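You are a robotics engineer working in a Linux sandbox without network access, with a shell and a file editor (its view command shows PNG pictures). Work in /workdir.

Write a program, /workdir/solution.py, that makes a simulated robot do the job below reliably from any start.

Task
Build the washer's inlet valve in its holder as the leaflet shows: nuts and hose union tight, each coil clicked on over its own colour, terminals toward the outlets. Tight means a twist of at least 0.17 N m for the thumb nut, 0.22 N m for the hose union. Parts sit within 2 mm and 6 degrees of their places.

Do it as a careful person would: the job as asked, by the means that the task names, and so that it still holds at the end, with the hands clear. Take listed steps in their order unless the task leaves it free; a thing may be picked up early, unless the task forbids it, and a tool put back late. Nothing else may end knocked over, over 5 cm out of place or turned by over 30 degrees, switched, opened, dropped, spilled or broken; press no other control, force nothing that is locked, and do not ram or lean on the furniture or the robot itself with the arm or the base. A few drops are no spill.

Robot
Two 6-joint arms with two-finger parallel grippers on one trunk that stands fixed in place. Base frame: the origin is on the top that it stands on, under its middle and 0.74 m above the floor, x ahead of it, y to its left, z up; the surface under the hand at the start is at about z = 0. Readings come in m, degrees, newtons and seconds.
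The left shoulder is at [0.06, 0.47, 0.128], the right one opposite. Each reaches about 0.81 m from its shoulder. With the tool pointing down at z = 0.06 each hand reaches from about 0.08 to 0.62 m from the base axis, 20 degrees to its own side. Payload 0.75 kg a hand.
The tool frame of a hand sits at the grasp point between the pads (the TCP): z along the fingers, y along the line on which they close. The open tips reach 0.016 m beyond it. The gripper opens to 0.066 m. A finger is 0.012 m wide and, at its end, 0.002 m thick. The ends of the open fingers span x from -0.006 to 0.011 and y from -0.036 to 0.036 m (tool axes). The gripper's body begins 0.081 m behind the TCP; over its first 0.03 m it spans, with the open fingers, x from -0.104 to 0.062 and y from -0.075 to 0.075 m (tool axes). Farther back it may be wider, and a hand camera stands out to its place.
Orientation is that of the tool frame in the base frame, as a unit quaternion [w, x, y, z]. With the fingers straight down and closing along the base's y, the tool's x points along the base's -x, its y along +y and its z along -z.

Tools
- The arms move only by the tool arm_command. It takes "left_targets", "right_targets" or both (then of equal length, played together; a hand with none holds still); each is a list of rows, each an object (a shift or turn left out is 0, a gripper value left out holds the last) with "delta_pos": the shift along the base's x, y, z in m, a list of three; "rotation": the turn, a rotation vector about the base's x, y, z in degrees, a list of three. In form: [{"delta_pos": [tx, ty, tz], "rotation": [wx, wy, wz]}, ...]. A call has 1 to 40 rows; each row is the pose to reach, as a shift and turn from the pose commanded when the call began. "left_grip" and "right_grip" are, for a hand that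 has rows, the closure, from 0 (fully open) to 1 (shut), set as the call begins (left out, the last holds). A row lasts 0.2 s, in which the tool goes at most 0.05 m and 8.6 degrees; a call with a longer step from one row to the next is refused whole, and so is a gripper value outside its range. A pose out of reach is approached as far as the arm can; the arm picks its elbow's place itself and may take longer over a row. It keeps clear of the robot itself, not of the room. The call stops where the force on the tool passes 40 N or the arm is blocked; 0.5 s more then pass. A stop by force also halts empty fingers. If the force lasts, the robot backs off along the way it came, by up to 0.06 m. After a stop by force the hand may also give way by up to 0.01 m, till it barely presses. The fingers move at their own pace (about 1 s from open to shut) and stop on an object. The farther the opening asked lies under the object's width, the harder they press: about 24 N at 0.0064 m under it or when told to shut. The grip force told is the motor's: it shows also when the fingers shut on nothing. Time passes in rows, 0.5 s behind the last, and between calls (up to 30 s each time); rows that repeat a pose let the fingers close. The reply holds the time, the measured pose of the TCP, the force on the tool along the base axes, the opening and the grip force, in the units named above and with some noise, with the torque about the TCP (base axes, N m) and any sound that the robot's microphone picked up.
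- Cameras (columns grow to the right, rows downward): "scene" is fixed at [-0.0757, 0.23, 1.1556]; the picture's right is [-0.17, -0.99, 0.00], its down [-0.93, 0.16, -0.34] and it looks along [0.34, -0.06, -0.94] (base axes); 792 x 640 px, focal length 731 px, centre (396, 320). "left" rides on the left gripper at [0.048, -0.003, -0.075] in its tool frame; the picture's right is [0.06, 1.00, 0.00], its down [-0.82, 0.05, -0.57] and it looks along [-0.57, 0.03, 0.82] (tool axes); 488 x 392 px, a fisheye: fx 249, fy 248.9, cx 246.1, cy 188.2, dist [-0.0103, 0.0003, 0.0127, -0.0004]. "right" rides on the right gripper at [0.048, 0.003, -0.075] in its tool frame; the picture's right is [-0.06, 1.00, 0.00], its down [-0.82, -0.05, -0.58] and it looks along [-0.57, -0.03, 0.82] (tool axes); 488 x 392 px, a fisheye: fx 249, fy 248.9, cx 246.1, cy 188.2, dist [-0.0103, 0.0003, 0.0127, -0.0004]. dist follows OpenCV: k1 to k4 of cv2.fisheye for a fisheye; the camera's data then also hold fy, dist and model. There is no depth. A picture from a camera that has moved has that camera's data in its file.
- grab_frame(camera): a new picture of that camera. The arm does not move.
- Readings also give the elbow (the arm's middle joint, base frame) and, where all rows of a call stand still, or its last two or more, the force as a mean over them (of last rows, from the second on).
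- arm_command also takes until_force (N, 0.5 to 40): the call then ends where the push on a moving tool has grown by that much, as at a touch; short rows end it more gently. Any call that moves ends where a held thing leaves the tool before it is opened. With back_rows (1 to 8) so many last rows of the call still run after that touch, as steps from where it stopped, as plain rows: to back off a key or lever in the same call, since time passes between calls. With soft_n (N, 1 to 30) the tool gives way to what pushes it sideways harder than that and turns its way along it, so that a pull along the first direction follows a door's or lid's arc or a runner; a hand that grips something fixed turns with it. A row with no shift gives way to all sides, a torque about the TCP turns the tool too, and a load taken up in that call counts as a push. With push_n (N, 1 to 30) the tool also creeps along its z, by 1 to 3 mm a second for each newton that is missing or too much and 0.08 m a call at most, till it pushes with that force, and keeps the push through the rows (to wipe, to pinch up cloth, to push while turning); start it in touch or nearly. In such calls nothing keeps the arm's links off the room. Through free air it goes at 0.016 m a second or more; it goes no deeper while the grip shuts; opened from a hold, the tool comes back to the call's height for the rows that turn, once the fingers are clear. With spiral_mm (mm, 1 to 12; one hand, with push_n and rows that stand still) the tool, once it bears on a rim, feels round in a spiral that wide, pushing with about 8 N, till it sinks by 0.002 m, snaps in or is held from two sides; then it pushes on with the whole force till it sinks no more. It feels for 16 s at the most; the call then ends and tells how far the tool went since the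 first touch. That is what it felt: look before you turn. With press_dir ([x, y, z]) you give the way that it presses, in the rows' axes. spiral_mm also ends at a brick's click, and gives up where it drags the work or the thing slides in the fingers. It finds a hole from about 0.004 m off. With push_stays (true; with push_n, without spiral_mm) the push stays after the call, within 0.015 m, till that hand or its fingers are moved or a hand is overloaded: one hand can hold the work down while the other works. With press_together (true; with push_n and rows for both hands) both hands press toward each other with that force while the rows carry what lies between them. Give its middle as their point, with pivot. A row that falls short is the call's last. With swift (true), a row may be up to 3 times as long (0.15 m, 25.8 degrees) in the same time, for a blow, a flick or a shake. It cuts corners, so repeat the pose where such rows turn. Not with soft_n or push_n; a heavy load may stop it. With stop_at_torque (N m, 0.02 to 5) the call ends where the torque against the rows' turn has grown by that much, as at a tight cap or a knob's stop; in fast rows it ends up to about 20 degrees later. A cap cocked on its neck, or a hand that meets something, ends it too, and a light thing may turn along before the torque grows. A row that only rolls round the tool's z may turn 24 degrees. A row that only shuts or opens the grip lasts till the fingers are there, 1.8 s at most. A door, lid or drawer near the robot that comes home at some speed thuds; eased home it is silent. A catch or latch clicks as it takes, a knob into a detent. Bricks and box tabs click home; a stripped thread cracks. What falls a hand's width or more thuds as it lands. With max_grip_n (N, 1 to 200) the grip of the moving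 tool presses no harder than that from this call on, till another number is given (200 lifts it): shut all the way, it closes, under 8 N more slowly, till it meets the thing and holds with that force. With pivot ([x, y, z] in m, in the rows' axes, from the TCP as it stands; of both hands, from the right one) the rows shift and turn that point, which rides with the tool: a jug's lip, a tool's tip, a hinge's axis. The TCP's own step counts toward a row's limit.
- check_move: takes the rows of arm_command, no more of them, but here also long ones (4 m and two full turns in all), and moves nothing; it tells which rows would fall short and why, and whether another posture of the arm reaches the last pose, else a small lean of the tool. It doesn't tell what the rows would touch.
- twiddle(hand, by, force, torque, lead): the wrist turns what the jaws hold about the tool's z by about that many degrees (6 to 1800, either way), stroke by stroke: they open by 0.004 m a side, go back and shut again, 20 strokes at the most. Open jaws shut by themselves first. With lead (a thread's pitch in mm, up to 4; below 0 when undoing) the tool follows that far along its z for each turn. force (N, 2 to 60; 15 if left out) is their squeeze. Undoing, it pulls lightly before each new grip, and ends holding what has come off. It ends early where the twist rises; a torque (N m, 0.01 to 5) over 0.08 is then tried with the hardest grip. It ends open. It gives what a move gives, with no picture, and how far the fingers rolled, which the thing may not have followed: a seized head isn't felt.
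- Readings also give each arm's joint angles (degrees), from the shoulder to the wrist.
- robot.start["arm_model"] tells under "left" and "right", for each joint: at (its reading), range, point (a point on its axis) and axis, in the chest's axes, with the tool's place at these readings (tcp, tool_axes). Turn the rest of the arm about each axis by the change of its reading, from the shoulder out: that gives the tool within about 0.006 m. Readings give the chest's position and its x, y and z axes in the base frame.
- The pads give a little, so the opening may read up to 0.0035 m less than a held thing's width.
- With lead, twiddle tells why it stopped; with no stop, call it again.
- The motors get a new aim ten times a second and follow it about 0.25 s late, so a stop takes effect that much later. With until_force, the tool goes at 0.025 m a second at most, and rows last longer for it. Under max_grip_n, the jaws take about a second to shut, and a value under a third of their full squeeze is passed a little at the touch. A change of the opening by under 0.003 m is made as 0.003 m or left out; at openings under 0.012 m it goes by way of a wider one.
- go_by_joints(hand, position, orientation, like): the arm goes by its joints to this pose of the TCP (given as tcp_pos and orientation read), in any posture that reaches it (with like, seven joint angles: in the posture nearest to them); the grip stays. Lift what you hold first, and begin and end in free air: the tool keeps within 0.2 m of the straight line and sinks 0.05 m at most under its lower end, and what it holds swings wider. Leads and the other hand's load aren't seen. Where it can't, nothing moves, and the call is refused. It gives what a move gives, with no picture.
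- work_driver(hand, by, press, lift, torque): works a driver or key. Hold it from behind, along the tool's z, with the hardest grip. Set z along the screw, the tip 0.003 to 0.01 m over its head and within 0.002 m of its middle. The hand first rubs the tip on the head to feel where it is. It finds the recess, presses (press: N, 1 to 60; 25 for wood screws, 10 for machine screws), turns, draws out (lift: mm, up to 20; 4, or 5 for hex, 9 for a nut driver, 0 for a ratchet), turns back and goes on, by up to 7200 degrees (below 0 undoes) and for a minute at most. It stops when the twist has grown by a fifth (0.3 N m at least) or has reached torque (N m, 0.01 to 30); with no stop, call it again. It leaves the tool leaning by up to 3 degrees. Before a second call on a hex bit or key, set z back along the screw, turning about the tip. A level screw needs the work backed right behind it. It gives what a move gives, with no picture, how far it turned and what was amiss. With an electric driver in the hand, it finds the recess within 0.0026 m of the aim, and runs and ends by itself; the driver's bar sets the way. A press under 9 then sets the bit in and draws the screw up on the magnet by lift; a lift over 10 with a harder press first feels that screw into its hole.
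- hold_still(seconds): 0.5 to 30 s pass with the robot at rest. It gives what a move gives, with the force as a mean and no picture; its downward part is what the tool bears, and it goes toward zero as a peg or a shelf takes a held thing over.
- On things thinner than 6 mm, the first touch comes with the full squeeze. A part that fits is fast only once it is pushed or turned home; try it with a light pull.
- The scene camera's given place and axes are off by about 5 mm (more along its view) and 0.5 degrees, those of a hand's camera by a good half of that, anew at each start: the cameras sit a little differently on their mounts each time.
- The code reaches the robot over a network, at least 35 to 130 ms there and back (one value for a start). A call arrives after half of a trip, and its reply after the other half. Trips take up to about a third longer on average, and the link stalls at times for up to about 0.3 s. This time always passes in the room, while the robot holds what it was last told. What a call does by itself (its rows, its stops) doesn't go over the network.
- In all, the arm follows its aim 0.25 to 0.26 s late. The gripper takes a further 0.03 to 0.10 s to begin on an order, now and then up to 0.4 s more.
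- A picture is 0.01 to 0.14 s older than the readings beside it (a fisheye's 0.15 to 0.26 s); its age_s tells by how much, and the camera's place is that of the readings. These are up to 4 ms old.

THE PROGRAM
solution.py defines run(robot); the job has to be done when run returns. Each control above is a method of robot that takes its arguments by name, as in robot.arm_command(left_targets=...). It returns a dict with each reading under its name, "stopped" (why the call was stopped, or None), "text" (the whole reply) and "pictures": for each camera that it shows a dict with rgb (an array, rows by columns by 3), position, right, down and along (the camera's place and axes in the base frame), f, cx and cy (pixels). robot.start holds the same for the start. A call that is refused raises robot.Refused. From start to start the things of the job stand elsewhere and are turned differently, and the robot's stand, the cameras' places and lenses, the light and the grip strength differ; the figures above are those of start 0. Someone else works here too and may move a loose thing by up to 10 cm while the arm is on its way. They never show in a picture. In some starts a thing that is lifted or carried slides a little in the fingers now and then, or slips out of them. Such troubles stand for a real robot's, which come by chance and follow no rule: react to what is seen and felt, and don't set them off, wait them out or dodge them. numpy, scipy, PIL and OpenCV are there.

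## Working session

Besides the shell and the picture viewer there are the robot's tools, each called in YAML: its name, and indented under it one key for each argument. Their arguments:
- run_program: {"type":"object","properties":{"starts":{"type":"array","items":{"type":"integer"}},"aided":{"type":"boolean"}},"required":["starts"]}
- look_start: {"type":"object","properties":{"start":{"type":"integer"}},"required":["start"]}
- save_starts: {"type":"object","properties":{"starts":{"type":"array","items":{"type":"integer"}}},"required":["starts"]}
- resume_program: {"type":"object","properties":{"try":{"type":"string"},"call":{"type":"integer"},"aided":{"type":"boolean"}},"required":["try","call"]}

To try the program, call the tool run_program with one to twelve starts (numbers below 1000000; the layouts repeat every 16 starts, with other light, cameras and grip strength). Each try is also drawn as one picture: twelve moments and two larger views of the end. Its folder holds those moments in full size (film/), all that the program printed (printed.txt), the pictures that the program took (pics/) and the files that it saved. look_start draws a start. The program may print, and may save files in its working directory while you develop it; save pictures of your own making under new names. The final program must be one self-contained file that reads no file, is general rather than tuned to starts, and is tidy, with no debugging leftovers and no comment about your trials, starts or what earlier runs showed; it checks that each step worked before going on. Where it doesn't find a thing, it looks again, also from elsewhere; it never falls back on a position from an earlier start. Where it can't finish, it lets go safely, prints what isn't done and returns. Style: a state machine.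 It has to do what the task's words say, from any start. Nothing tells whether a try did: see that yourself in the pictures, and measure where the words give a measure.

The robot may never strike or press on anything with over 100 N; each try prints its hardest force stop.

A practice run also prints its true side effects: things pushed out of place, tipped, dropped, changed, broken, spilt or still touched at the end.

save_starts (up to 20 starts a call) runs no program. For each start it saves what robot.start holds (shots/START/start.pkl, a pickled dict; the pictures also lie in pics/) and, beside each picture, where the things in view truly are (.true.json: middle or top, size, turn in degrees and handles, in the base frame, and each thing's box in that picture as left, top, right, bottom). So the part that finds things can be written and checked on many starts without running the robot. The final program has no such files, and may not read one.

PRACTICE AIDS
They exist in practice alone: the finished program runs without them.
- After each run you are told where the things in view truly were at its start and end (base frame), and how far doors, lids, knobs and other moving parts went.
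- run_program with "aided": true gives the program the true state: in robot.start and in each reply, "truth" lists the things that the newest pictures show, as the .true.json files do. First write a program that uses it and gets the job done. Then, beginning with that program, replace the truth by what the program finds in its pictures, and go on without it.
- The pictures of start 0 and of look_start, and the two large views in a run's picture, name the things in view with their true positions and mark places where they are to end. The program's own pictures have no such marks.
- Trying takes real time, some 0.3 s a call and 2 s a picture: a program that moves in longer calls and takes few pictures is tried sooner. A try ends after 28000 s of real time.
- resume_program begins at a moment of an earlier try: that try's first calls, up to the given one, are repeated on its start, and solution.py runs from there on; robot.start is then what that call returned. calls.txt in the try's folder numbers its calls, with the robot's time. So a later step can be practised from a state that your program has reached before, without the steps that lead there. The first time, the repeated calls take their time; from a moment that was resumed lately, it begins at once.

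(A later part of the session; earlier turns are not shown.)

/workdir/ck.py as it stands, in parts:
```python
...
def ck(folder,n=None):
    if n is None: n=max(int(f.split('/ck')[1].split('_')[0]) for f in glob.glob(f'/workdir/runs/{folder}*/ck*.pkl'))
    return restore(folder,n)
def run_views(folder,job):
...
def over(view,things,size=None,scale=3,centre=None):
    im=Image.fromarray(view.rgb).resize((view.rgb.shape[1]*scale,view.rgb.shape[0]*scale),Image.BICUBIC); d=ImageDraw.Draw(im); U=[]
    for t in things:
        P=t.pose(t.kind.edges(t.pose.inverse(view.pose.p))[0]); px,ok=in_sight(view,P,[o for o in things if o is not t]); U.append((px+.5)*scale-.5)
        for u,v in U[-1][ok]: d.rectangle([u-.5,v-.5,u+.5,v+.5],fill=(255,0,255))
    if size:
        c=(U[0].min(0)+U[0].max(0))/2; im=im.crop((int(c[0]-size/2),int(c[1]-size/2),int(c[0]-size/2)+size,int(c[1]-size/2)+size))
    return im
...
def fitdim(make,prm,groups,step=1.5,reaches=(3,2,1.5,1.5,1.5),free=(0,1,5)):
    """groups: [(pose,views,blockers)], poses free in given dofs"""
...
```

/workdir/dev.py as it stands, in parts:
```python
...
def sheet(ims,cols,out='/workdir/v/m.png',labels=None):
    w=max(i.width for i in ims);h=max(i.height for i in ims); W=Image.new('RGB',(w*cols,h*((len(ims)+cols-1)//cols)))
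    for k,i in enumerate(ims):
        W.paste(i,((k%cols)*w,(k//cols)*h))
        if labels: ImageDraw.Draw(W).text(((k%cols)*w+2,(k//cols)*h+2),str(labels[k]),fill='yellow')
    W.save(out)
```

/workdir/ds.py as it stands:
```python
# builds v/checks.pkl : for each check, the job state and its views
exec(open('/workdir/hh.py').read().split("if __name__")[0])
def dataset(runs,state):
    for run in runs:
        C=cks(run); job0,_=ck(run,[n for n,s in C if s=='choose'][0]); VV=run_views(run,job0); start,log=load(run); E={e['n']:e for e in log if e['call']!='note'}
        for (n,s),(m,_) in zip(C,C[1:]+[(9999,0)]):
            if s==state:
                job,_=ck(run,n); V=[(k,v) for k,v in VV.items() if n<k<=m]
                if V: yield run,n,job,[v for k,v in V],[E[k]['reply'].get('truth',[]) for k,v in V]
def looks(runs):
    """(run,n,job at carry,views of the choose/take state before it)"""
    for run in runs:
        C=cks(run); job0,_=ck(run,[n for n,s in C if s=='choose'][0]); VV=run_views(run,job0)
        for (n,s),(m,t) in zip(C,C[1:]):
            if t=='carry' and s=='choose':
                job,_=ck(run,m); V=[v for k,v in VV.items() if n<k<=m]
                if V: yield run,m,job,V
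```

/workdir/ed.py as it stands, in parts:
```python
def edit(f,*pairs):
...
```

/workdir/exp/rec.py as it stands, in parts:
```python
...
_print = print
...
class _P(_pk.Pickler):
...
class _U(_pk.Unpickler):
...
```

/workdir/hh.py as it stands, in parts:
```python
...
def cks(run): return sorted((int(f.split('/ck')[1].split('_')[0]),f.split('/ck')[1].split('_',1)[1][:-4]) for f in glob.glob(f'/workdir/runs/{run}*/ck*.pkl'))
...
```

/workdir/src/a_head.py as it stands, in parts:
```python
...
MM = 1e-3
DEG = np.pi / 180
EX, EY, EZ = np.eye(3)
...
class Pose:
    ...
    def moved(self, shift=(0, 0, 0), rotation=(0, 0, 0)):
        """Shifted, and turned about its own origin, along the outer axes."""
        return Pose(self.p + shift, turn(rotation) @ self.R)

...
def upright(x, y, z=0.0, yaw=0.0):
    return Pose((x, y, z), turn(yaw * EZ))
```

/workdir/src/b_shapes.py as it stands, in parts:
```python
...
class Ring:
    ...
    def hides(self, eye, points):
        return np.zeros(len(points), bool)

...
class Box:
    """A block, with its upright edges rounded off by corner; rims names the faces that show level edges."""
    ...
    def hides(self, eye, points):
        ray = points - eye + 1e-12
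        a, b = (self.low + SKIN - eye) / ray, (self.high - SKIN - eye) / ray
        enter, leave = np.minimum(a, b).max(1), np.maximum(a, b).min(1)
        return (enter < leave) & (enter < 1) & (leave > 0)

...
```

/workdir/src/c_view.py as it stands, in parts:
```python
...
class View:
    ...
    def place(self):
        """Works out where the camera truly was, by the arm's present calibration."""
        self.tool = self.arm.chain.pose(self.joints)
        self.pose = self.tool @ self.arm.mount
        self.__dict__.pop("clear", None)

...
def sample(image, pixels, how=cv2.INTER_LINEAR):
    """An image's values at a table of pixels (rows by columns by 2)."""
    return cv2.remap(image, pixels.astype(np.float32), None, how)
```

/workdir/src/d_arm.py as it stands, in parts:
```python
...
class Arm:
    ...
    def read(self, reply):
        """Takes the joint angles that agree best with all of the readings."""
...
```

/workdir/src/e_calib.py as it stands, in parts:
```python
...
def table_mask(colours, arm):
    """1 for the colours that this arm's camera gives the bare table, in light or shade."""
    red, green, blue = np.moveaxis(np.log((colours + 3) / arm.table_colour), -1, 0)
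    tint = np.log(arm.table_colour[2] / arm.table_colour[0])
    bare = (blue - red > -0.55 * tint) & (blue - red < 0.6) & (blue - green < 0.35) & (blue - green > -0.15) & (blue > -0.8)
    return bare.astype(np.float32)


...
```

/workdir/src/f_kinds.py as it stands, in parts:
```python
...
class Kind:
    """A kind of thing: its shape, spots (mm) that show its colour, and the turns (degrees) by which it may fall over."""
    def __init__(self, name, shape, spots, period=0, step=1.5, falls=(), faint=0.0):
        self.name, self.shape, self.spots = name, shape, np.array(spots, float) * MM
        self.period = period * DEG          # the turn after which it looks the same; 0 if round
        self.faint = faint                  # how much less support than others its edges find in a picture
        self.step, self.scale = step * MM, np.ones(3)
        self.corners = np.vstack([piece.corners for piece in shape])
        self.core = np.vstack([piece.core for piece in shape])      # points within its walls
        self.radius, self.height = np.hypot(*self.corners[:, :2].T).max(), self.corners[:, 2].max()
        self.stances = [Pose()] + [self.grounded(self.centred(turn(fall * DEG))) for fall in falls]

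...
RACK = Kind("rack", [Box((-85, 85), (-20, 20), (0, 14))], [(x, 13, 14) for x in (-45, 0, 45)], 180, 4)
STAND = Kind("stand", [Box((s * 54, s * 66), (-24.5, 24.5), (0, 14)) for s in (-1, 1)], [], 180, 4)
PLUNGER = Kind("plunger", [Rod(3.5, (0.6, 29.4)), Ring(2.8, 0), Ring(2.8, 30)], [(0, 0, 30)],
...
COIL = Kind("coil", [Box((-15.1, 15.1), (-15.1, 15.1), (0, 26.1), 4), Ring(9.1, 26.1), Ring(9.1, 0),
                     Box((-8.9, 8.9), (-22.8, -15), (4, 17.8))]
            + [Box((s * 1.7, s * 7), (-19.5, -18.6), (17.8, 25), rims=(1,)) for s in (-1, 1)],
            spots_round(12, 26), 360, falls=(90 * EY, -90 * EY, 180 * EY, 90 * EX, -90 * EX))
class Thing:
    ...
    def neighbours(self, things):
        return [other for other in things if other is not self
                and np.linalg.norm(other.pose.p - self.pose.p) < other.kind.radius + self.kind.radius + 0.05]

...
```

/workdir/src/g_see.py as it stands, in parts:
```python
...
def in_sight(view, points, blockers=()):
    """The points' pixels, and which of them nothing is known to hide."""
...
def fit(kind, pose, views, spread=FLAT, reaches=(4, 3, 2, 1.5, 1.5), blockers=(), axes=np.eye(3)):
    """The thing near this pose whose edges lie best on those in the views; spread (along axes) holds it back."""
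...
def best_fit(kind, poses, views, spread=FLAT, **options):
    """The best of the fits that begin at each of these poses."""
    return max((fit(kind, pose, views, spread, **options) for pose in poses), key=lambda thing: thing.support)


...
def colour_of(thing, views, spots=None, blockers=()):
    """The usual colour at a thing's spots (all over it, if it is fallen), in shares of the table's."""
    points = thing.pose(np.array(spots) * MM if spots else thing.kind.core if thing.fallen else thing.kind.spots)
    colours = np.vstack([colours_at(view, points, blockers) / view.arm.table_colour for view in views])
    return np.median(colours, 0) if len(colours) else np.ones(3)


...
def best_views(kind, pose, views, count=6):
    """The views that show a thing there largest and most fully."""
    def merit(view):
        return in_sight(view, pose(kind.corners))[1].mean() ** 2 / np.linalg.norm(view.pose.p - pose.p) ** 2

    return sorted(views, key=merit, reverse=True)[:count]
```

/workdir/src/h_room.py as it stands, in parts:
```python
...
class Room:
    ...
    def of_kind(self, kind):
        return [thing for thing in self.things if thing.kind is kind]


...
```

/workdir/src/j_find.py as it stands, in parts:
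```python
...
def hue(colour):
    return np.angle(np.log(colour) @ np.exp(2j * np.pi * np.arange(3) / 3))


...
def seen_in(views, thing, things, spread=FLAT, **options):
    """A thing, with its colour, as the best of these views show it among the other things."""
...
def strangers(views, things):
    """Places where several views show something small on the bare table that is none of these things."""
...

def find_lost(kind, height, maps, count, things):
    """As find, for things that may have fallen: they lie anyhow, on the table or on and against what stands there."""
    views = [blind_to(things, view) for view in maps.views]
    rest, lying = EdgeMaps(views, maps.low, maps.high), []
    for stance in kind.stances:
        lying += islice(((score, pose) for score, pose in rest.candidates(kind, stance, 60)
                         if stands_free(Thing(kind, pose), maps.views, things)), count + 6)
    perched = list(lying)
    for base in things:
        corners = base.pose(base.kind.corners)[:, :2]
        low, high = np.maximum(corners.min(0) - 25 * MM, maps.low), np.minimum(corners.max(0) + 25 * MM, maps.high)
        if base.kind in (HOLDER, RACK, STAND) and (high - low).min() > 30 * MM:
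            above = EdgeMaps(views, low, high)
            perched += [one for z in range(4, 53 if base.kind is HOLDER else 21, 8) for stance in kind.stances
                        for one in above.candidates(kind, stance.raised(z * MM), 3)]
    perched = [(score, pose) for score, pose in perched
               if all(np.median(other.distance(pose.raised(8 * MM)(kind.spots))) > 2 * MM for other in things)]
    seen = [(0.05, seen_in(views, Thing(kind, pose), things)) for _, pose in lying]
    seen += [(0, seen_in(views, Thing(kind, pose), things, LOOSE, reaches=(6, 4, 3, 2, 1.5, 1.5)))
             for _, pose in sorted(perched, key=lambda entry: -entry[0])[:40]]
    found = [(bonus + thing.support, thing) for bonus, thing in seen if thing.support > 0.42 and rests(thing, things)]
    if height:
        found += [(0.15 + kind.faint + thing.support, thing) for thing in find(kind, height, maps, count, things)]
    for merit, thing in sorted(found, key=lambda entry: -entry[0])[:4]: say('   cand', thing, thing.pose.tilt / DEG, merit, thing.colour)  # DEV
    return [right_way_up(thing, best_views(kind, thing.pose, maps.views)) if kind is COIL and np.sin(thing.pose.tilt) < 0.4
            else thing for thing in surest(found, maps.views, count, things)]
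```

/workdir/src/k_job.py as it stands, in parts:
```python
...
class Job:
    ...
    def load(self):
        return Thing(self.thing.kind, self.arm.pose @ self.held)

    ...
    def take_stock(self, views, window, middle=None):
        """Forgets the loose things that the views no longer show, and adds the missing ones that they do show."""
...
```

```bash
cd /workdir && cat off.py ck.py | head -70; cat > t26.py <<'E'
exec(open('/workdir/ds.py').read())
say=lambda *a:_print(*map(_fmt,a))
np.set_printoptions(precision=2,suppress=True,linewidth=200)
# collect the searches into one light file
out=[]
for run in ('042_start66','043_start68','043_start69','043_start70','043_start71','043_start74'):
    C=cks(run); S=[n for n,s in C if s=='search']
    if not S: continue
    job,_=ck(run,S[0]); VV=run_views(run,job)
    for n in S:
        job,_=ck(run,n); nxt=min([m for m,s in C if m>n]+[9999]); V=[v for k,v in VV.items() if n<k<=nxt][:4]
        L=[v for k,v in VV.items() if k>nxt][:1]
        _print(run,n,len(V),job.thing and job.thing.kind.name)
        for v in V+L: v.arm=job.arms[v.arm.side=='right']
        out.append((run,n,job,[(v.arm.side,{k:x for k,x in v.__dict__.items() if k not in('image','clear','arm')}) for v in V+L]))
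_P(open('/workdir/v/searches.pkl','wb')).dump(out)
E
python3 t26.py; ls -la v/searches.pkl
```

```text
# offline helpers: replay logs with the src code
import sys,pickle,glob,time,json
for f in sorted(glob.glob('/workdir/src/[a-y]_*.py')): exec(compile(open(f).read(),f,'exec'))
np.set_printoptions(precision=2,suppress=True,linewidth=200)
class Fake:
    def __init__(s,start): s.start=start
def load(run):
    d=pickle.load(open(glob.glob(f'/workdir/runs/{run}*/log.pkl')[0],'rb')); return d['start'],d['log']
def replay(run):
    """arms and the list of (n, view, following notes)"""
    start,log=load(run); r=Fake(start); arms={s:Arm(r,s) for s in('left','right')}; out=[]
    for e in log:
        if e['call']=='note':
            if out: out[-1].notes.append(e)
            continue
        rep=e['reply']
        if 'left_tcp_pos' in rep:
            for a in arms.values(): a.read(rep)
        if e['call']=='grab_frame' and e['args']['camera']!='scene':
            c=e['args']['camera']; v=View(rep['pictures'][c],arms.get(c)); v.n=e['n']; v.notes=[]; v.pic=rep['pictures'][c]; out.append(v)
    return arms,out,log
# load a checkpoint offline: from ck import *; job,name=ck('014_start17',152)
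from off import *
exec(open('/workdir/exp/rec.py').read())
from PIL import Image,ImageDraw
class _R: start=None; Refused=Exception
REC=Rec(_R())
def ck(folder,n=None):
    if n is None: n=max(int(f.split('/ck')[1].split('_')[0]) for f in glob.glob(f'/workdir/runs/{folder}*/ck*.pkl'))
    return restore(folder,n)
def run_views(folder,job):
    start,log=load(folder); A={a.side:a for a in job.arms}; V={}
    for e in log:
        if e['call']=='note': continue
        rep=e['reply']
        if 'left_tcp_pos' in rep:
            for a in A.values(): a.read(rep)
        if e['call']=='grab_frame' and e['args']['camera']!='scene':
            c=e['args']['camera']; V[e['n']]=View(rep['pictures'][c],A[c])
    return V
def over(view,things,size=None,scale=3,centre=None):
    im=Image.fromarray(view.rgb).resize((view.rgb.shape[1]*scale,view.rgb.shape[0]*scale),Image.BICUBIC); d=ImageDraw.Draw(im); U=[]
    for t in things:
        P=t.pose(t.kind.edges(t.pose.inverse(view.pose.p))[0]); px,ok=in_sight(view,P,[o for o in things if o is not t]); U.append((px+.5)*scale-.5)
        for u,v in U[-1][ok]: d.rectangle([u-.5,v-.5,u+.5,v+.5],fill=(255,0,255))
    if size:
        c=(U[0].min(0)+U[0].max(0))/2; im=im.crop((int(c[0]-size/2),int(c[1]-size/2),int(c[0]-size/2)+size,int(c[1]-size/2)+size))
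    return im
def sheet(ims,cols,out='/workdir/v/m.png'):
    w=max(i.width for i in ims);h=max(i.height for i in ims); W=Image.new('RGB',(w*cols,h*((len(ims)+cols-1)//cols)))
    for k,i in enumerate(ims): W.paste(i,((k%cols)*w,(k//cols)*h))
    W.save(out)
def fitdim(make,prm,groups,step=1.5,reaches=(3,2,1.5,1.5,1.5),free=(0,1,5)):
    """groups: [(pose,views,blockers)], poses free in given dofs"""
    names=list(prm); prm=dict(prm); poses=[g[0] for g in groups]; N=len(names)+6*len(groups)
    for reach in reaches:
        H=np.diag(np.r_[[1/2**2]*len(names),np.tile([1e3 if j in free else 1e13 for j in range(6)],len(groups))]); g=np.zeros(N)
        for gi,(_,views,bl) in enumerate(groups):
            P=poses[gi]
            for v in views:
                eye=P.inverse(v.pose.p); sh=make(**prm); pts,ways=joined(p.edges(eye,step*MM) for p in sh); ok=~hidden(sh,eye,pts)
                px,s=in_sight(v,P(pts),bl); ok&=s
                if ok.sum()<6: continue
                al=v.pixels(P(pts+1e-5*ways))-px; nr=unit(al[:,::-1]*(1,-1)+1e-15); off,sure=nearest_edges(v,px[ok],nr[ok],reach)
                J=np.zeros((ok.sum(),N)); f=lambda q:((v.pixels(q)-px)*nr).sum(1)[ok]
                for j,k in enumerate(names):
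                    q=joined(p.edges(eye,step*MM) for p in make(**{**prm,k:prm[k]+1e-3}))[0]
                    if len(q)==len(pts): J[:,j]=f(P(q))/1e-3
                for j in range(6):
                    e=np.eye(6)[j]*1e-6; J[:,len(names)+6*gi+j]=f(P.moved(e[:3],e[3:])(pts))/1e-6
042_start66 1024 4 coil
042_start66 1047 4 coil
042_start66 1087 4 coil
043_start68 123 4 body
043_start68 720 4 thumb nut
043_start69 547 4 thumb nut
043_start69 580 4 thumb nut
043_start69 724 4 thumb nut
043_start69 742 4 thumb nut
043_start69 861 4 thumb nut
043_start70 651 4 thumb nut
043_start71 426 4 guide tube
043_start74 647 4 thumb nut
043_start74 678 4 thumb nut
043_start74 703 4 thumb nut
043_start74 728 4 thumb nut
043_start74 885 3 thumb nut
-rw-r--r-- 1 agent agent 90208895 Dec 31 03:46 v/searches.pkl
```

```bash
cd /workdir && cat > sr.py <<'E'
exec(open('/workdir/ds.py').read())
say=lambda *a:_print(*map(_fmt,a))
np.set_printoptions(precision=2,suppress=True,linewidth=200)
def searches():
    for run,n,job,D in _U(open('/workdir/v/searches.pkl','rb')).load():
        V=[]
        for side,d in D:
            v=object.__new__(View); v.__dict__.update(d); v.arm=job.arms[side=='right']; V.append(v)
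        yield run,n,job,V[:-1],V[-1]
E
cat > t27.py <<'E'
exec(open('/workdir/sr.py').read())
def outline_miss(thing, views, others):
    wrong, area = 0, 1
    for view in views:
        corners, eye = view.pixels(thing.pose(thing.kind.corners)), view.pose.p
        margin = 0.3 * np.ptp(corners, axis=0)
        pixels = np.stack(np.meshgrid(*np.linspace(corners.min(0) - margin, corners.max(0) + margin, 24).T), -1).reshape(-1, 2)
        rays = view.lens.rays(pixels) @ view.pose.R.T
        points = eye - rays * eye[2] / np.minimum(rays[:, 2:], -0.05)
        covered, shown = thing.hides(eye, points), in_sight(view, points, others)[1]
        wrong += (shown & (covered == table_mask(sample(view.image, pixels[None])[0], view.arm))).sum()
        area += covered.sum()
    return wrong / area
for run,n,job,V,L in searches():
    kind=job.thing.kind; things=[t for t in job.room.things if t is not job.thing]
    P=strangers(V,things); say(run,n,kind.name,job.thing.middle*1000,*[p*1000 for p in P])
    for p in P[:2]:
        t0=time.time(); R=[]
        for st in kind.stances:
            for yaw in np.arange(0,360 if kind.period or np.sin(st.tilt)>.1 else 1,30):
                pose=upright(*p[:2],0,yaw*DEG)@st
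                s=fit(kind,pose,V,blockers=Thing(kind,pose).neighbours(things),reaches=(5,4,3,2,1.5,1.5)); R.append((s,outline_miss(s,V,things)))
        R.sort(key=lambda r:r[1]-r[0].support); last=None; k=0
        for s,m in R:
            key=(round(s.pose.tilt/DEG/10),)+tuple((s.pose.R[:,2]*1.5).round())+(tuple((s.pose.R[:,0]*1.5).round()) if kind.period else ())
            if last is None or key not in last:
                last=(last or [])+[key]; say('    ',s,'tilt %.0f miss %.2f'%(s.pose.tilt/DEG,m)); k+=1
                if k>3: break
        say('    %.1f s'%(time.time()-t0))
E
python3 t27.py
```

```text
042_start66 1024 coil [161.61   1.43  13.05] [191.35  18.92   8.  ]
     coil [202.4  23.2  15.1] y-143.0 s0.58 tilt 90 miss 0.16
     coil [191.8  17.8  26.1] y29.3 s0.42 tilt 180 miss 0.16
     coil [179.2  11.4  15.1] y32.8 s0.41 tilt 90 miss 0.19
     coil [191.8  18.    0. ] y-151.9 s0.33 tilt 0 miss 0.14
    4.7 s
042_start66 1047 coil [191.07  16.82  14.76] [191.4   17.93   8.  ]
     coil [202.   23.4  15.1] y-126.3 s0.60 tilt 90 miss 0.20
     coil [179.   11.1  15.1] y41.0 s0.42 tilt 90 miss 0.23
     coil [191.3  17.7  26.1] y30.0 s0.36 tilt 180 miss 0.17
     coil [191.4  17.7   0.1] y-151.0 s0.30 tilt 0 miss 0.16
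    4.6 s
042_start66 1087 coil [ 402.   -362.     14.63] [ 402.41 -368.68    8.  ]
     coil [ 401.5 -370.4    0. ] y-162.1 s0.81 tilt 0 miss 0.16
     coil [ 401.5 -370.4   26.1] y17.7 s0.81 tilt 180 miss 0.17
     coil [ 401.5 -370.4   26.1] y-72.2 s0.72 tilt 180 miss 0.24
     coil [ 401.5 -370.4    0. ] y108.1 s0.63 tilt 0 miss 0.22
    3.7 s
043_start68 123 body [332.58 233.46  23.65]
043_start68 720 thumb nut [ 379.83 -326.85    6.9 ] [ 380.28 -327.14    8.  ]
     thumb nut [ 380.1 -327.3    0.1] y0.0 s0.82 tilt 0 miss 0.10
     thumb nut [ 380.2 -327.1   13.9] y180.0 s0.37 tilt 180 miss 0.21
     thumb nut [ 373.6 -323.4   10.9] y-30.1 s0.30 tilt 90 miss 0.36
     thumb nut [ 386.4 -331.    10.9] y-92.1 s0.28 tilt 90 miss 0.35
    0.5 s
043_start69 547 thumb nut [210.18  33.5    6.9 ] [194.87  25.44   8.  ]
     thumb nut [186.7  26.5  10.9] y178.2 s0.69 tilt 90 miss 0.31
     thumb nut [194.7  26.    0. ] y-0.0 s0.29 tilt 0 miss 0.19
     thumb nut [188.3  22.6  10.9] y28.1 s0.35 tilt 90 miss 0.34
     thumb nut [201.1  28.8  10.9] y24.9 s0.34 tilt 90 miss 0.36
    0.7 s
043_start69 580 thumb nut [126.  130.   10.9] [127.61 129.43   8.  ]
     thumb nut [126.2 137.   10.9] y99.8 s0.63 tilt 90 miss 0.19
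     thumb nut [124.8 136.4  10.9] y-103.3 s0.45 tilt 90 miss 0.20
     thumb nut [127.6 128.5  -0. ] y0.0 s0.37 tilt 0 miss 0.17
     thumb nut [127.7 122.4  10.9] y90.6 s0.42 tilt 90 miss 0.23
    0.5 s
043_start69 724 thumb nut [414.  466.   10.9] [410.34 465.71   8.  ]
     thumb nut [404.9 471.4  10.9] y132.6 s0.64 tilt 90 miss 0.13
     thumb nut [410.4 465.3  -0. ] y0.0 s0.41 tilt 0 miss 0.15
     thumb nut [414.2 459.4  10.9] y121.7 s0.43 tilt 90 miss 0.18
     thumb nut [410.3 473.1  10.9] y-88.9 s0.38 tilt 90 miss 0.26
    0.5 s
043_start69 742 thumb nut [410.57 464.93   6.11] [410.33 465.68   8.  ]
     thumb nut [404.9 471.4  10.9] y132.7 s0.62 tilt 90 miss 0.17
     thumb nut [410.3 465.3  -0. ] y0.0 s0.39 tilt 0 miss 0.14
     thumb nut [416.8 461.7  10.9] y149.0 s0.43 tilt 90 miss 0.21
     thumb nut [410.  465.4  13.8] y-180.0 s0.36 tilt 180 miss 0.24
    0.5 s
043_start69 861 thumb nut [288.44 162.01  51.02]
043_start70 651 thumb nut [ 426.83 -127.66    6.98] [ 389.22 -209.17    8.  ]
     thumb nut [ 388.9 -209.     0.1] y0.0 s0.79 tilt 0 miss 0.12
     thumb nut [ 389.3 -209.6   13.9] y-180.0 s0.35 tilt 180 miss 0.20
     thumb nut [ 393.2 -215.4   10.9] y-56.9 s0.33 tilt 90 miss 0.36
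     thumb nut [ 396.7 -208.9   10.9] y-0.8 s0.33 tilt 90 miss 0.37
    0.5 s
043_start71 426 guide tube [254.9  335.01  20.41]
043_start74 647 thumb nut [ 359.05 -169.55    6.9 ] [ 340.97 -138.18    8.  ]
     thumb nut [ 340.5 -137.9   13.8] y180.0 s0.65 tilt 180 miss 0.07
     thumb nut [ 340.8 -138.3   -0.1] y0.0 s0.56 tilt 0 miss 0.06
     thumb nut [ 337.7 -131.9   10.9] y119.5 s0.36 tilt 90 miss 0.28
     thumb nut [ 348.4 -137.7   10.9] y-179.0 s0.35 tilt 90 miss 0.30
    0.5 s
043_start74 678 thumb nut [ 426.   -326.     11.75] [ 430.84 -326.98    8.  ]
     thumb nut [ 426.8 -334.3   10.9] y-114.7 s0.64 tilt 90 miss 0.20
     thumb nut [ 430.4 -326.5   -0. ] y-0.0 s0.36 tilt 0 miss 0.16
     thumb nut [ 434.5 -320.6   10.9] y-122.5 s0.40 tilt 90 miss 0.25
     thumb nut [ 430.7 -320.1   10.9] y-92.9 s0.41 tilt 90 miss 0.26
    0.5 s
043_start74 703 thumb nut [ 433.43 -333.64   10.06] [ 430.56 -330.21    8.  ]
     thumb nut [ 427.1 -337.5   10.9] y-109.7 s0.60 tilt 90 miss 0.22
     thumb nut [ 428.7 -337.5   10.8] y-98.9 s0.46 tilt 90 miss 0.24
     thumb nut [ 430.  -329.5   -0. ] y-0.0 s0.36 tilt 0 miss 0.18
     thumb nut [ 430.2 -323.    10.9] y-93.8 s0.42 tilt 90 miss 0.28
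    0.5 s
043_start74 728 thumb nut [ 441.07 -197.57   14.91] [ 429.81 -332.07    8.  ]
     thumb nut [ 426.8 -337.5   10.9] y-112.2 s0.65 tilt 90 miss 0.06
     thumb nut [ 428.8 -338.7   10.9] y83.5 s0.50 tilt 90 miss 0.05
     thumb nut [ 434.1 -337.3   10.9] y-61.6 s0.40 tilt 90 miss 0.10
     thumb nut [ 429.8 -331.3    0. ] y0.0 s0.34 tilt 0 miss 0.08
    0.4 s
043_start74 885 thumb nut [  30.   -122.      7.78] [  29.59 -118.88    8.  ]
     thumb nut [  29.3 -119.3    0. ] y-0.0 s0.76 tilt 0 miss 0.13
     thumb nut [  29.5 -118.2   13.9] y180.0 s0.35 tilt 180 miss 0.21
     thumb nut [  36.2 -115.7   10.9] y-151.3 s0.34 tilt 90 miss 0.29
     thumb nut [  23.1 -123.3   10.9] y-147.1 s0.32 tilt 90 miss 0.28
    0.3 s
```

```bash
cd /workdir && cat > t28.py <<'E'
exec(open('/workdir/sr.py').read())
ims=[]
for run,n,job,V,L in searches():
    if run=='043_start74' and n in(728,):
        st=job.room.of_kind(STAND)[0]; say(st)
        ims+=[over(v,[st],600,3) for v in V]
        def make(a,b,w,h,bw,bh): return [Box((s*a,s*b),(-w,w),(0,h)) for s in(-1,1)]+[Box((-a,a),(-bw,bw),(0,bh),rims=(0,1))]
        for bh in (4,8,12):
            r=fitdim(make,dict(a=54,b=66,w=24.5,h=14,bw=5,bh=bh),[(st.pose,V,[])]); _print(r if not isinstance(r,tuple) else r[0])
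sheet(ims,2)
E
python3 t28.py
```

```text
stand [ 444.4 -154.6    0.2] y84.9 s1.00
{'a': 54.15, 'b': 66.04, 'w': 23.84, 'h': 13.24, 'bw': 5.8, 'bh': 4.5} [array([ 444.22, -155.01,    0.19])]
{'a': np.float64(54.154302983405465), 'b': np.float64(66.0372665614734), 'w': np.float64(23.835817021722946), 'h': np.float64(13.241302703490739), 'bw': np.float64(5.800820056371684), 'bh': np.float64(4.504973346802679)}
{'a': 54.15, 'b': 66.04, 'w': 23.84, 'h': 13.24, 'bw': 5.77, 'bh': 4.6} [array([ 444.23, -155.01,    0.19])]
{'a': np.float64(54.15174448905773), 'b': np.float64(66.03621313993087), 'w': np.float64(23.837089059168033), 'h': np.float64(13.243282760957863), 'bw': np.float64(5.771956291931559), 'bh': np.float64(4.595895234094309)}
{'a': 54.18, 'b': 66.06, 'w': 23.8, 'h': 13.16, 'bw': 5.39, 'bh': 9.66} [array([ 444.45, -155.01,    0.19])]
{'a': np.float64(54.1794557031278), 'b': np.float64(66.06260038106387), 'w': np.float64(23.80328526542074), 'h': np.float64(13.162715957847762), 'bw': np.float64(5.3885852550394855), 'bh': np.float64(9.661176995408011)}
```

View /workdir/v/m.png

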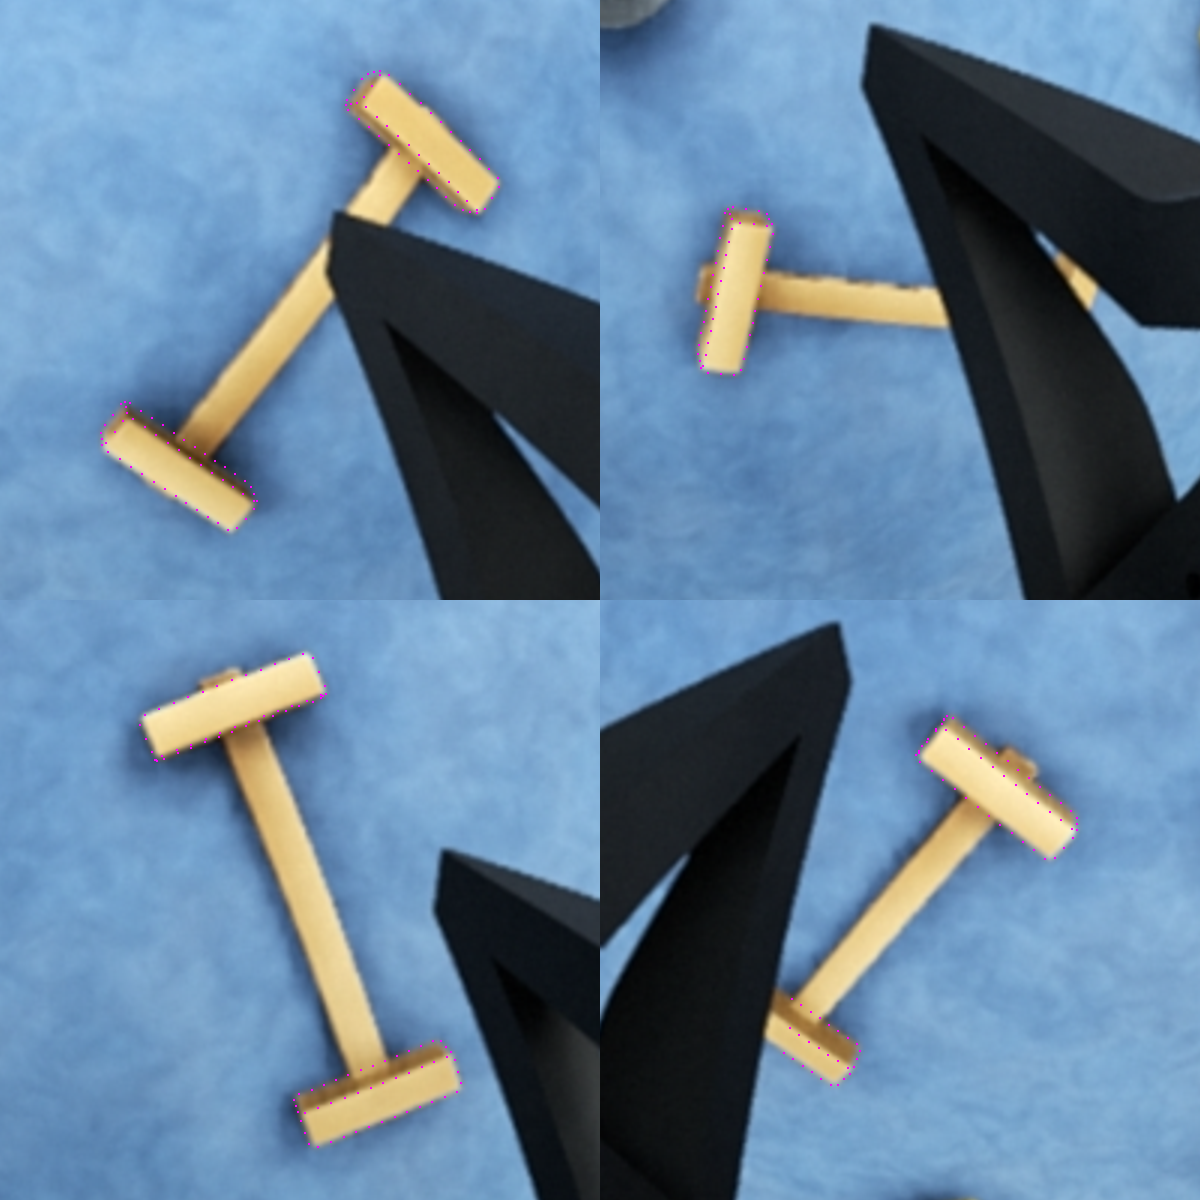

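```bash
cd /workdir && cat ed.py && python3 - <<'E'
exec(open('/workdir/ed.py').read())
edit('src/f_kinds.py',('''STAND = Kind("stand", [Box((s * 54, s * 66), (-24.5, 24.5), (0, 14)) for s in (-1, 1)], [], 180, 4)''',
'''STAND = Kind("stand", [Box((s * 54, s * 66), (-24, 24), (0, 14)) for s in (-1, 1)] + [Box((-70, 70), (-6, 6), (0, 4.5))],
             [], 180, 4)'''))
edit('src/j_find.py',
('''def find_lost(kind, height, maps, count, things):''','''def lying_at(kind, place, views, things):
    """The thing on the table there, in whichever stance and turn its edges fit best."""
    spot = Thing(kind, upright(*place[:2]))
    poses = [spot.pose.moved(rotation=yaw * DEG * EZ) @ stance for stance in kind.stances
             for yaw in range(0, 360 if kind.period or np.sin(stance.tilt) > 0.1 else 1, 30)]
    best = best_fit(kind, poses, best_views(kind, spot.pose, views, 4), reaches=(5, 3, 2, 1.5), blockers=spot.neighbours(things))
    return seen_in(views, best, things)


def find_lost(kind, height, maps, count, things):'''),
('''    found = [(bonus + thing.support, thing) for bonus, thing in seen if''','''    places = strangers(maps.views, things)[:count + 3]
    for _, thing in sorted(seen, key=lambda entry: -entry[1].support)[:6]:
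        if thing.bottom < 3 * MM and all(np.linalg.norm(thing.middle - place) > 15 * MM for place in places):
            places.append(thing.middle)
    seen += [(0.05, lying_at(kind, place, views, things)) for place in places]
    found = [(bonus + thing.support, thing) for bonus, thing in seen if'''))
E
cat > t29.py <<'E'
exec(open('/workdir/sr.py').read())
for run,n,job,V,L in searches():
    job.room.things.remove(job.thing); place=job.thing.middle; t0=time.time(); kind=job.thing.kind; known=len(job.room.of_kind(kind))
    job.take_stock(V,place[:2]+[[-.17],[.17]],place); say(run,n,len(V),'->',known,len(job.room.of_kind(kind)),[k.name for k in job.missing],time.time()-t0)
E
python3 t29.py
```

```text
def edit(f,*pairs):
    s=open(f).read()
    for a,b in pairs:
        if isinstance(a,tuple):
            i=s.index(a[0]); j=s.index(a[1],i); s=s[:i]+b+s[j:]
        else:
            assert a in s,(f,a); s=s.replace(a,b)
    open(f,'w').write(s)
   cand coil [202.4  23.1  15.1] y-144.2 s0.58 89.99 0.63 [0.59 0.43 0.32]
   cand coil [189.8  17.   27.8] y26.9 s0.42 174.19 0.42 [0.51 0.37 0.23]
found coil [202.4  23.1  15.1] y-144.2 s0.58
042_start66 1024 4 -> 2 3 [] 32.27
   cand coil [201.9  23.4  15.1] y-130.1 s0.60 89.98 0.65 [0.84 0.58 0.38]
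   cand coil [200.2  26.5  14.6] y61.7 s0.45 88.33 0.45 [2.16 1.53 0.54]
found coil [201.9  23.4  15.1] y-130.1 s0.60
042_start66 1047 4 -> 2 3 [] 34.82
   cand coil [ 401.6 -370.4    0. ] y-162.5 s0.82 0.008893 0.87 [2.39 1.64 0.47]
   cand coil [ 401.5 -370.4   26.1] y17.6 s0.81 179.99 0.86 [0.64 0.43 0.2 ]
   cand coil [ 401.5 -370.4   26.1] y17.5 s0.81 179.99 0.86 [0.64 0.43 0.2 ]
   cand coil [ 401.5 -370.6    0.1] y-162.6 s0.82 0.62 0.82 [2.39 1.64 0.47]
brass [ 0.14  0.16  0.09 -0.   -0.01 -0.06  0.01  0.04  0.03 -0.06 -0.05 -0.03]
found coil [ 401.6 -370.4    0. ] y-162.5 s0.82
042_start66 1087 4 -> 2 3 [] 12.35
   cand body [384.9 294.2   0.2] y-87.8 s0.73 0.11 0.78 [1.96 1.47 1.11]
   cand body [384.9 294.2   0.1] y-87.8 s0.73 0.0549 0.78 [1.96 1.47 1.11]
   cand body [385.  294.2   0.2] y-87.8 s0.73 0.51 0.73 [1.96 1.47 1.11]
found body [384.9 294.2   0.2] y-87.8 s0.73
043_start68 123 4 -> 0 1 [] 18.71
   cand thumb nut [ 380.1 -327.3    0.1] y0.0 s0.83 0.006461 0.88 [1.57 0.96 0.28]
   cand thumb nut [ 380.1 -327.3    0.2] y0.0 s0.82 0.01258 0.87 [1.57 0.96 0.28]
   cand thumb nut [ 380.5 -327.3    0.6] y0.0 s0.84 2.36 0.84 [1.57 0.96 0.28]
found thumb nut [ 380.1 -327.3    0.1] y0.0 s0.83
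043_start68 720 4 -> 1 2 [] 3.42
   cand thumb nut [186.6  26.5  10.9] y178.4 s0.69 90.01 0.74 [1.72 1.07 0.34]
   cand thumb nut [186.7  26.5  10.8] y178.1 s0.69 90.02 0.74 [1.72 1.07 0.34]
   cand thumb nut [186.6  26.5  10.8] y179.2 s0.70 90.70 0.70 [1.71 1.07 0.34]
   cand thumb nut [ 184.3 -130.9   32. ] y79.4 s0.44 89.46 0.44 [2.09 1.21 0.63]
found thumb nut [186.6  26.5  10.9] y178.4 s0.69
043_start69 547 4 -> 1 2 [] 6.88
   cand thumb nut [125.9 137.2  10.9] y99.4 s0.67 90.01 0.72 [1.08 0.62 0.17]
found thumb nut [125.9 137.2  10.9] y99.4 s0.67
043_start69 580 4 -> 1 2 [] 6.26
   cand thumb nut [404.7 471.3  10.8] y133.3 s0.67 90.01 0.72 [1.13 0.66 0.16]
   cand thumb nut [410.9 464.3  -0.8] y0.1 s0.43 5.87 0.43 [1.18 0.67 0.17]
found thumb nut [404.7 471.3  10.8] y133.3 s0.67
043_start69 724 4 -> 1 2 [] 2.84
   cand thumb nut [404.6 471.3  10.9] y133.7 s0.67 90.01 0.72 [1.05 0.6  0.16]
   cand thumb nut [411.7 463.8  -0.4] y0.5 s0.43 10.17 0.43 [1.11 0.62 0.15]
found thumb nut [404.6 471.3  10.9] y133.7 s0.67
043_start69 742 4 -> 1 2 [] 2.76
043_start69 861 4 -> 1 1 ['thumb nut'] 7.31
   cand thumb nut [ 388.9 -209.     0.2] y0.0 s0.79 0.00816 0.84 [1.32 0.76 0.19]
   cand thumb nut [ 388.9 -209.     0.1] y0.0 s0.79 0.003977 0.84 [1.32 0.76 0.19]
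   cand thumb nut [ 389.3 -209.1    0.9] y0.0 s0.82 2.66 0.82 [1.32 0.76 0.19]
found thumb nut [ 388.9 -209.     0.2] y0.0 s0.79
043_start70 651 4 -> 1 2 [] 4.81
   cand guide tube [179.4 293.7  -0. ] y-0.0 s0.72 0.01738 0.77 [2.   1.57 1.33]
   cand guide tube [179.4 293.7  -0. ] y-0.0 s0.72 0.00959 0.77 [2.   1.57 1.33]
   cand guide tube [179.2 293.7   0.1] y-0.0 s0.72 0.71 0.72 [2.   1.57 1.33]
found guide tube [179.4 293.7  -0. ] y-0.0 s0.72
043_start71 426 4 -> 2 3 [] 10.19
   cand thumb nut [ 340.5 -138.    13.8] y180.0 s0.65 179.99 0.70 [1.52 1.02 0.4 ]
   cand thumb nut [ 340.5 -137.9   13.9] y180.0 s0.65 179.99 0.70 [1.53 1.02 0.4 ]
   cand thumb nut [ 340.3 -138.1   14. ] y180.0 s0.67 176.54 0.67 [1.54 1.   0.41]
   cand thumb nut [ 340.6 -138.3   -0.1] y0.0 s0.55 0.0005965 0.60 [1.49 0.99 0.35]
found thumb nut [ 340.5 -138.    13.8] y180.0 s0.65
043_start74 647 4 -> 1 2 [] 5.00
   cand thumb nut [ 426.7 -334.4   10.9] y-114.3 s0.66 90.00 0.71 [0.97 0.6  0.21]
   cand thumb nut [ 440.  -329.5    9.4] y160.1 s0.43 84.69 0.43 [0.58 0.38 0.18]
found thumb nut [ 426.7 -334.4   10.9] y-114.3 s0.66
043_start74 678 4 -> 1 2 [] 3.15
   cand thumb nut [ 427.2 -337.6   10.8] y-108.1 s0.62 90.01 0.67 [1.09 0.67 0.22]
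found thumb nut [ 427.2 -337.6   10.8] y-108.1 s0.62
043_start74 703 4 -> 1 2 [] 3.09
   cand thumb nut [ 427.1 -337.4   10.8] y-111.1 s0.67 90.01 0.72 [1.47 0.96 0.38]
found thumb nut [ 427.1 -337.4   10.8] y-111.1 s0.67
043_start74 728 4 -> 1 2 [] 3.72
   cand thumb nut [  29.3 -119.3    0.1] y-0.0 s0.76 0.004697 0.81 [1.52 0.93 0.28]
   cand thumb nut [  29.3 -119.3    0.1] y-0.0 s0.76 0.002469 0.81 [1.52 0.93 0.28]
   cand thumb nut [  29.7 -119.3    0.4] y-0.0 s0.78 2.07 0.78 [1.52 0.93 0.28]
   cand thumb nut [  32.3 -110.3    9.1] y-109.7 s0.42 87.98 0.42 [1.4  0.85 0.28]
found thumb nut [  29.3 -119.3    0.1] y-0.0 s0.76
043_start74 885 3 -> 1 2 [] 4.65
```

```bash
cd /workdir && cat > t30.py <<'E'
exec(open('/workdir/sr.py').read())
ims=[]
for run,n,job,V,L in searches():
    if run.startswith('042') and n<1080:
        things=[t for t in job.room.things if t is not job.thing]
        s=lying_at(COIL,np.array([.191,.018,0]),V,things); say(s,s.pose.R.round(2).tolist(),s.colour,hue(s.colour)/DEG)
        ims+=[over(v,[s],330,5) for v in V+[L]]
sheet(ims,5)
E
python3 t30.py
```

```text
coil [202.4  23.1  15.1] y-137.4 s0.58 [[-0.0, 0.45, -0.89], [-0.0, -0.89, -0.45], [-1.0, 0.0, 0.0]] [0.59 0.43 0.32] 30.61
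coil [201.9  23.4  15.1] y-126.9 s0.59 [[-0.0, 0.48, -0.88], [-0.0, -0.88, -0.48], [-1.0, 0.0, 0.0]] [0.84 0.57 0.38] 30.45
```

View /workdir/v/m.png

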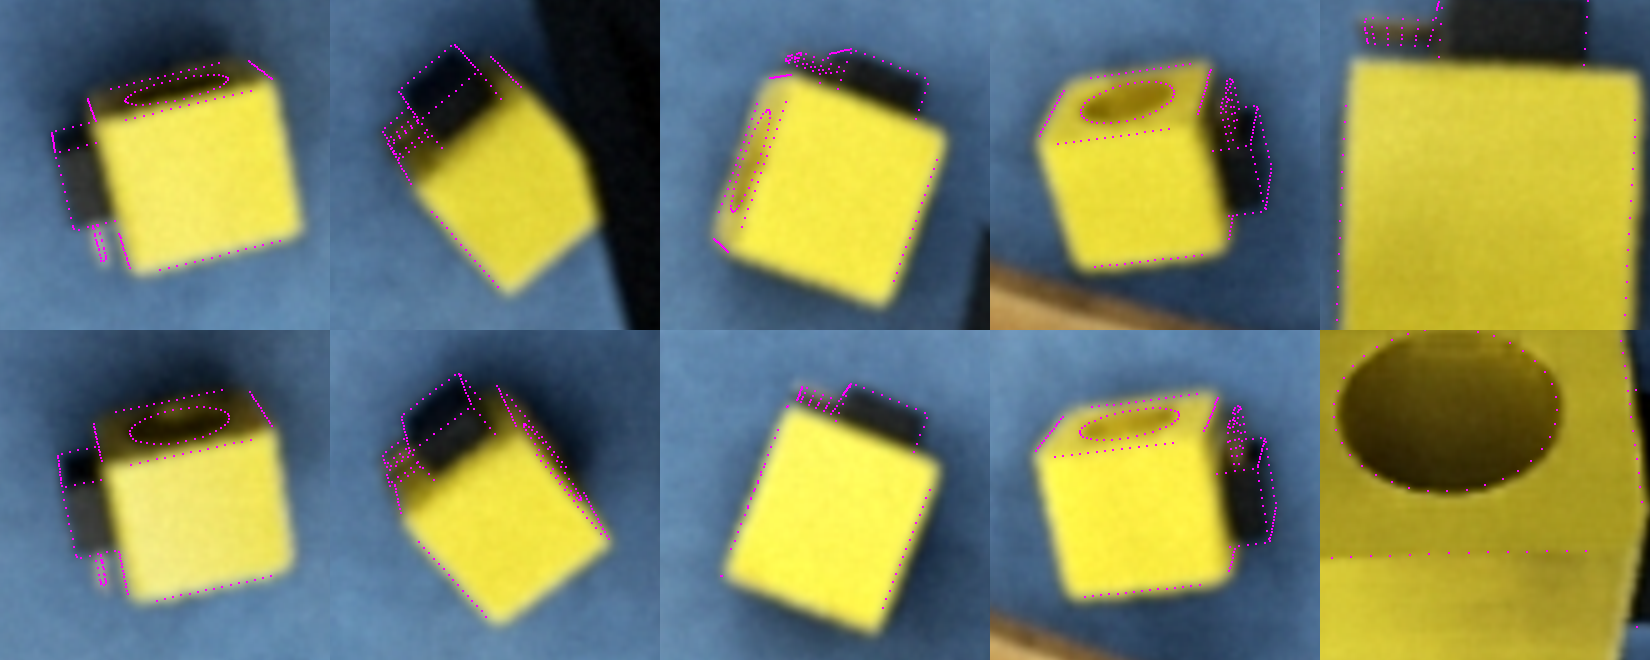

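```bash
cd /workdir && python3 - <<'E'
exec(open('/workdir/ed.py').read())
edit('src/f_kinds.py',('''        self.core = np.vstack([piece.core for piece in shape])      # points within its walls
''','''        cores = [piece.core for piece in shape if len(piece.core)]      # points within its walls
        self.core, self.bulk = np.vstack(cores), max(cores, key=lambda core: np.ptp(core, axis=0).prod())
'''))
edit('src/g_see.py',('''(all over it, if it is fallen)''','''(all over its largest piece, if it is fallen)'''),('thing.kind.core if thing.fallen','thing.kind.bulk if thing.fallen'))
E
python3 t29.py | grep -A0 -B1 "^found" | grep -v "^--" | cut -c1-120 | head -40; python3 - <<'E'
exec(open('/workdir/off.py').read())
for k,v in list(globals().items()):
    if isinstance(v,Kind): print(k,len(v.bulk),(v.bulk.min(0)*1000).round(),(v.bulk.max(0)*1000).round())
E
```

```text
   cand coil [189.8  17.   27.8] y26.9 s0.42 174.19 0.42 [2.05 1.41 0.37]
found coil [202.4  23.1  15.1] y-144.2 s0.58
   cand coil [200.2  26.5  14.6] y61.7 s0.45 88.33 0.45 [2.37 1.65 0.41]
found coil [201.9  23.4  15.1] y-130.1 s0.60
brass [ 0.14  0.16  0.09 -0.   -0.01 -0.06  0.01  0.04  0.03 -0.06 -0.05 -0.03]
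found coil [ 401.6 -370.4    0. ] y-162.5 s0.82
   cand body [385.  294.2   0.2] y-87.8 s0.73 0.51 0.73 [1.96 1.47 1.11]
found body [384.9 294.2   0.2] y-87.8 s0.73
   cand thumb nut [ 380.5 -327.3    0.6] y0.0 s0.84 2.36 0.84 [1.57 0.96 0.28]
found thumb nut [ 380.1 -327.3    0.1] y0.0 s0.83
   cand thumb nut [ 184.3 -130.9   32. ] y79.4 s0.44 89.46 0.44 [1.27 0.58 0.24]
found thumb nut [186.6  26.5  10.9] y178.4 s0.69
   cand thumb nut [125.9 137.2  10.9] y99.4 s0.67 90.01 0.72 [1.11 0.64 0.17]
found thumb nut [125.9 137.2  10.9] y99.4 s0.67
   cand thumb nut [410.9 464.3  -0.8] y0.1 s0.43 5.87 0.43 [1.18 0.67 0.17]
found thumb nut [404.7 471.3  10.8] y133.3 s0.67
   cand thumb nut [411.7 463.8  -0.4] y0.5 s0.43 10.17 0.43 [1.11 0.62 0.15]
found thumb nut [404.6 471.3  10.9] y133.7 s0.67
   cand thumb nut [ 389.3 -209.1    0.9] y0.0 s0.82 2.66 0.82 [1.32 0.76 0.19]
found thumb nut [ 388.9 -209.     0.2] y0.0 s0.79
   cand guide tube [179.2 293.7   0.1] y-0.0 s0.72 0.71 0.72 [2.   1.57 1.33]
found guide tube [179.4 293.7  -0. ] y-0.0 s0.72
   cand thumb nut [ 340.6 -138.3   -0.1] y0.0 s0.55 0.0005965 0.60 [1.49 0.99 0.35]
found thumb nut [ 340.5 -138.    13.8] y180.0 s0.65
   cand thumb nut [ 440.  -329.5    9.4] y160.1 s0.43 84.69 0.43 [0.8  0.51 0.23]
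found thumb nut [ 426.7 -334.4   10.9] y-114.3 s0.66
   cand thumb nut [ 427.2 -337.6   10.8] y-108.1 s0.62 90.01 0.67 [1.01 0.62 0.2 ]
found thumb nut [ 427.2 -337.6   10.8] y-108.1 s0.62
   cand thumb nut [ 427.1 -337.4   10.8] y-111.1 s0.67 90.01 0.72 [0.93 0.59 0.2 ]
found thumb nut [ 427.1 -337.4   10.8] y-111.1 s0.67
   cand thumb nut [  32.3 -110.3    9.1] y-109.7 s0.42 87.98 0.42 [1.41 0.88 0.28]
found thumb nut [  29.3 -119.3    0.1] y-0.0 s0.76
HOLDER 12 [-94. -58.   3.] [94. 58.  9.]
BODY 12 [-75. -14.   6.] [75. 14. 18.]
DIAPHRAGM 36 [-5. -5.  6.] [ 5.  5. 13.]
RACK 12 [-68. -16.   4.] [68. 16. 10.]
STAND 12 [-65. -19.   4.] [-55.  19.  10.]
PLUNGER 36 [-3. -3.  8.] [ 3.  3. 22.]
TUBE 36 [-7. -7. 17.] [ 7.  7. 33.]
PLATE 12 [-74. -13.   1.] [74. 13.  3.]
NUT 39 [-8. -9.  6.] [ 9.  9. 11.]
STRAINER 36 [-7. -7.  3.] [ 7.  7. 10.]
SEAL 42 [-10.  -9.   2.] [10.  9.  4.]
UNION 63 [-14. -14.   5.] [14. 14. 14.]
COIL 12 [-12. -12.   7.] [12. 12. 20.]
```

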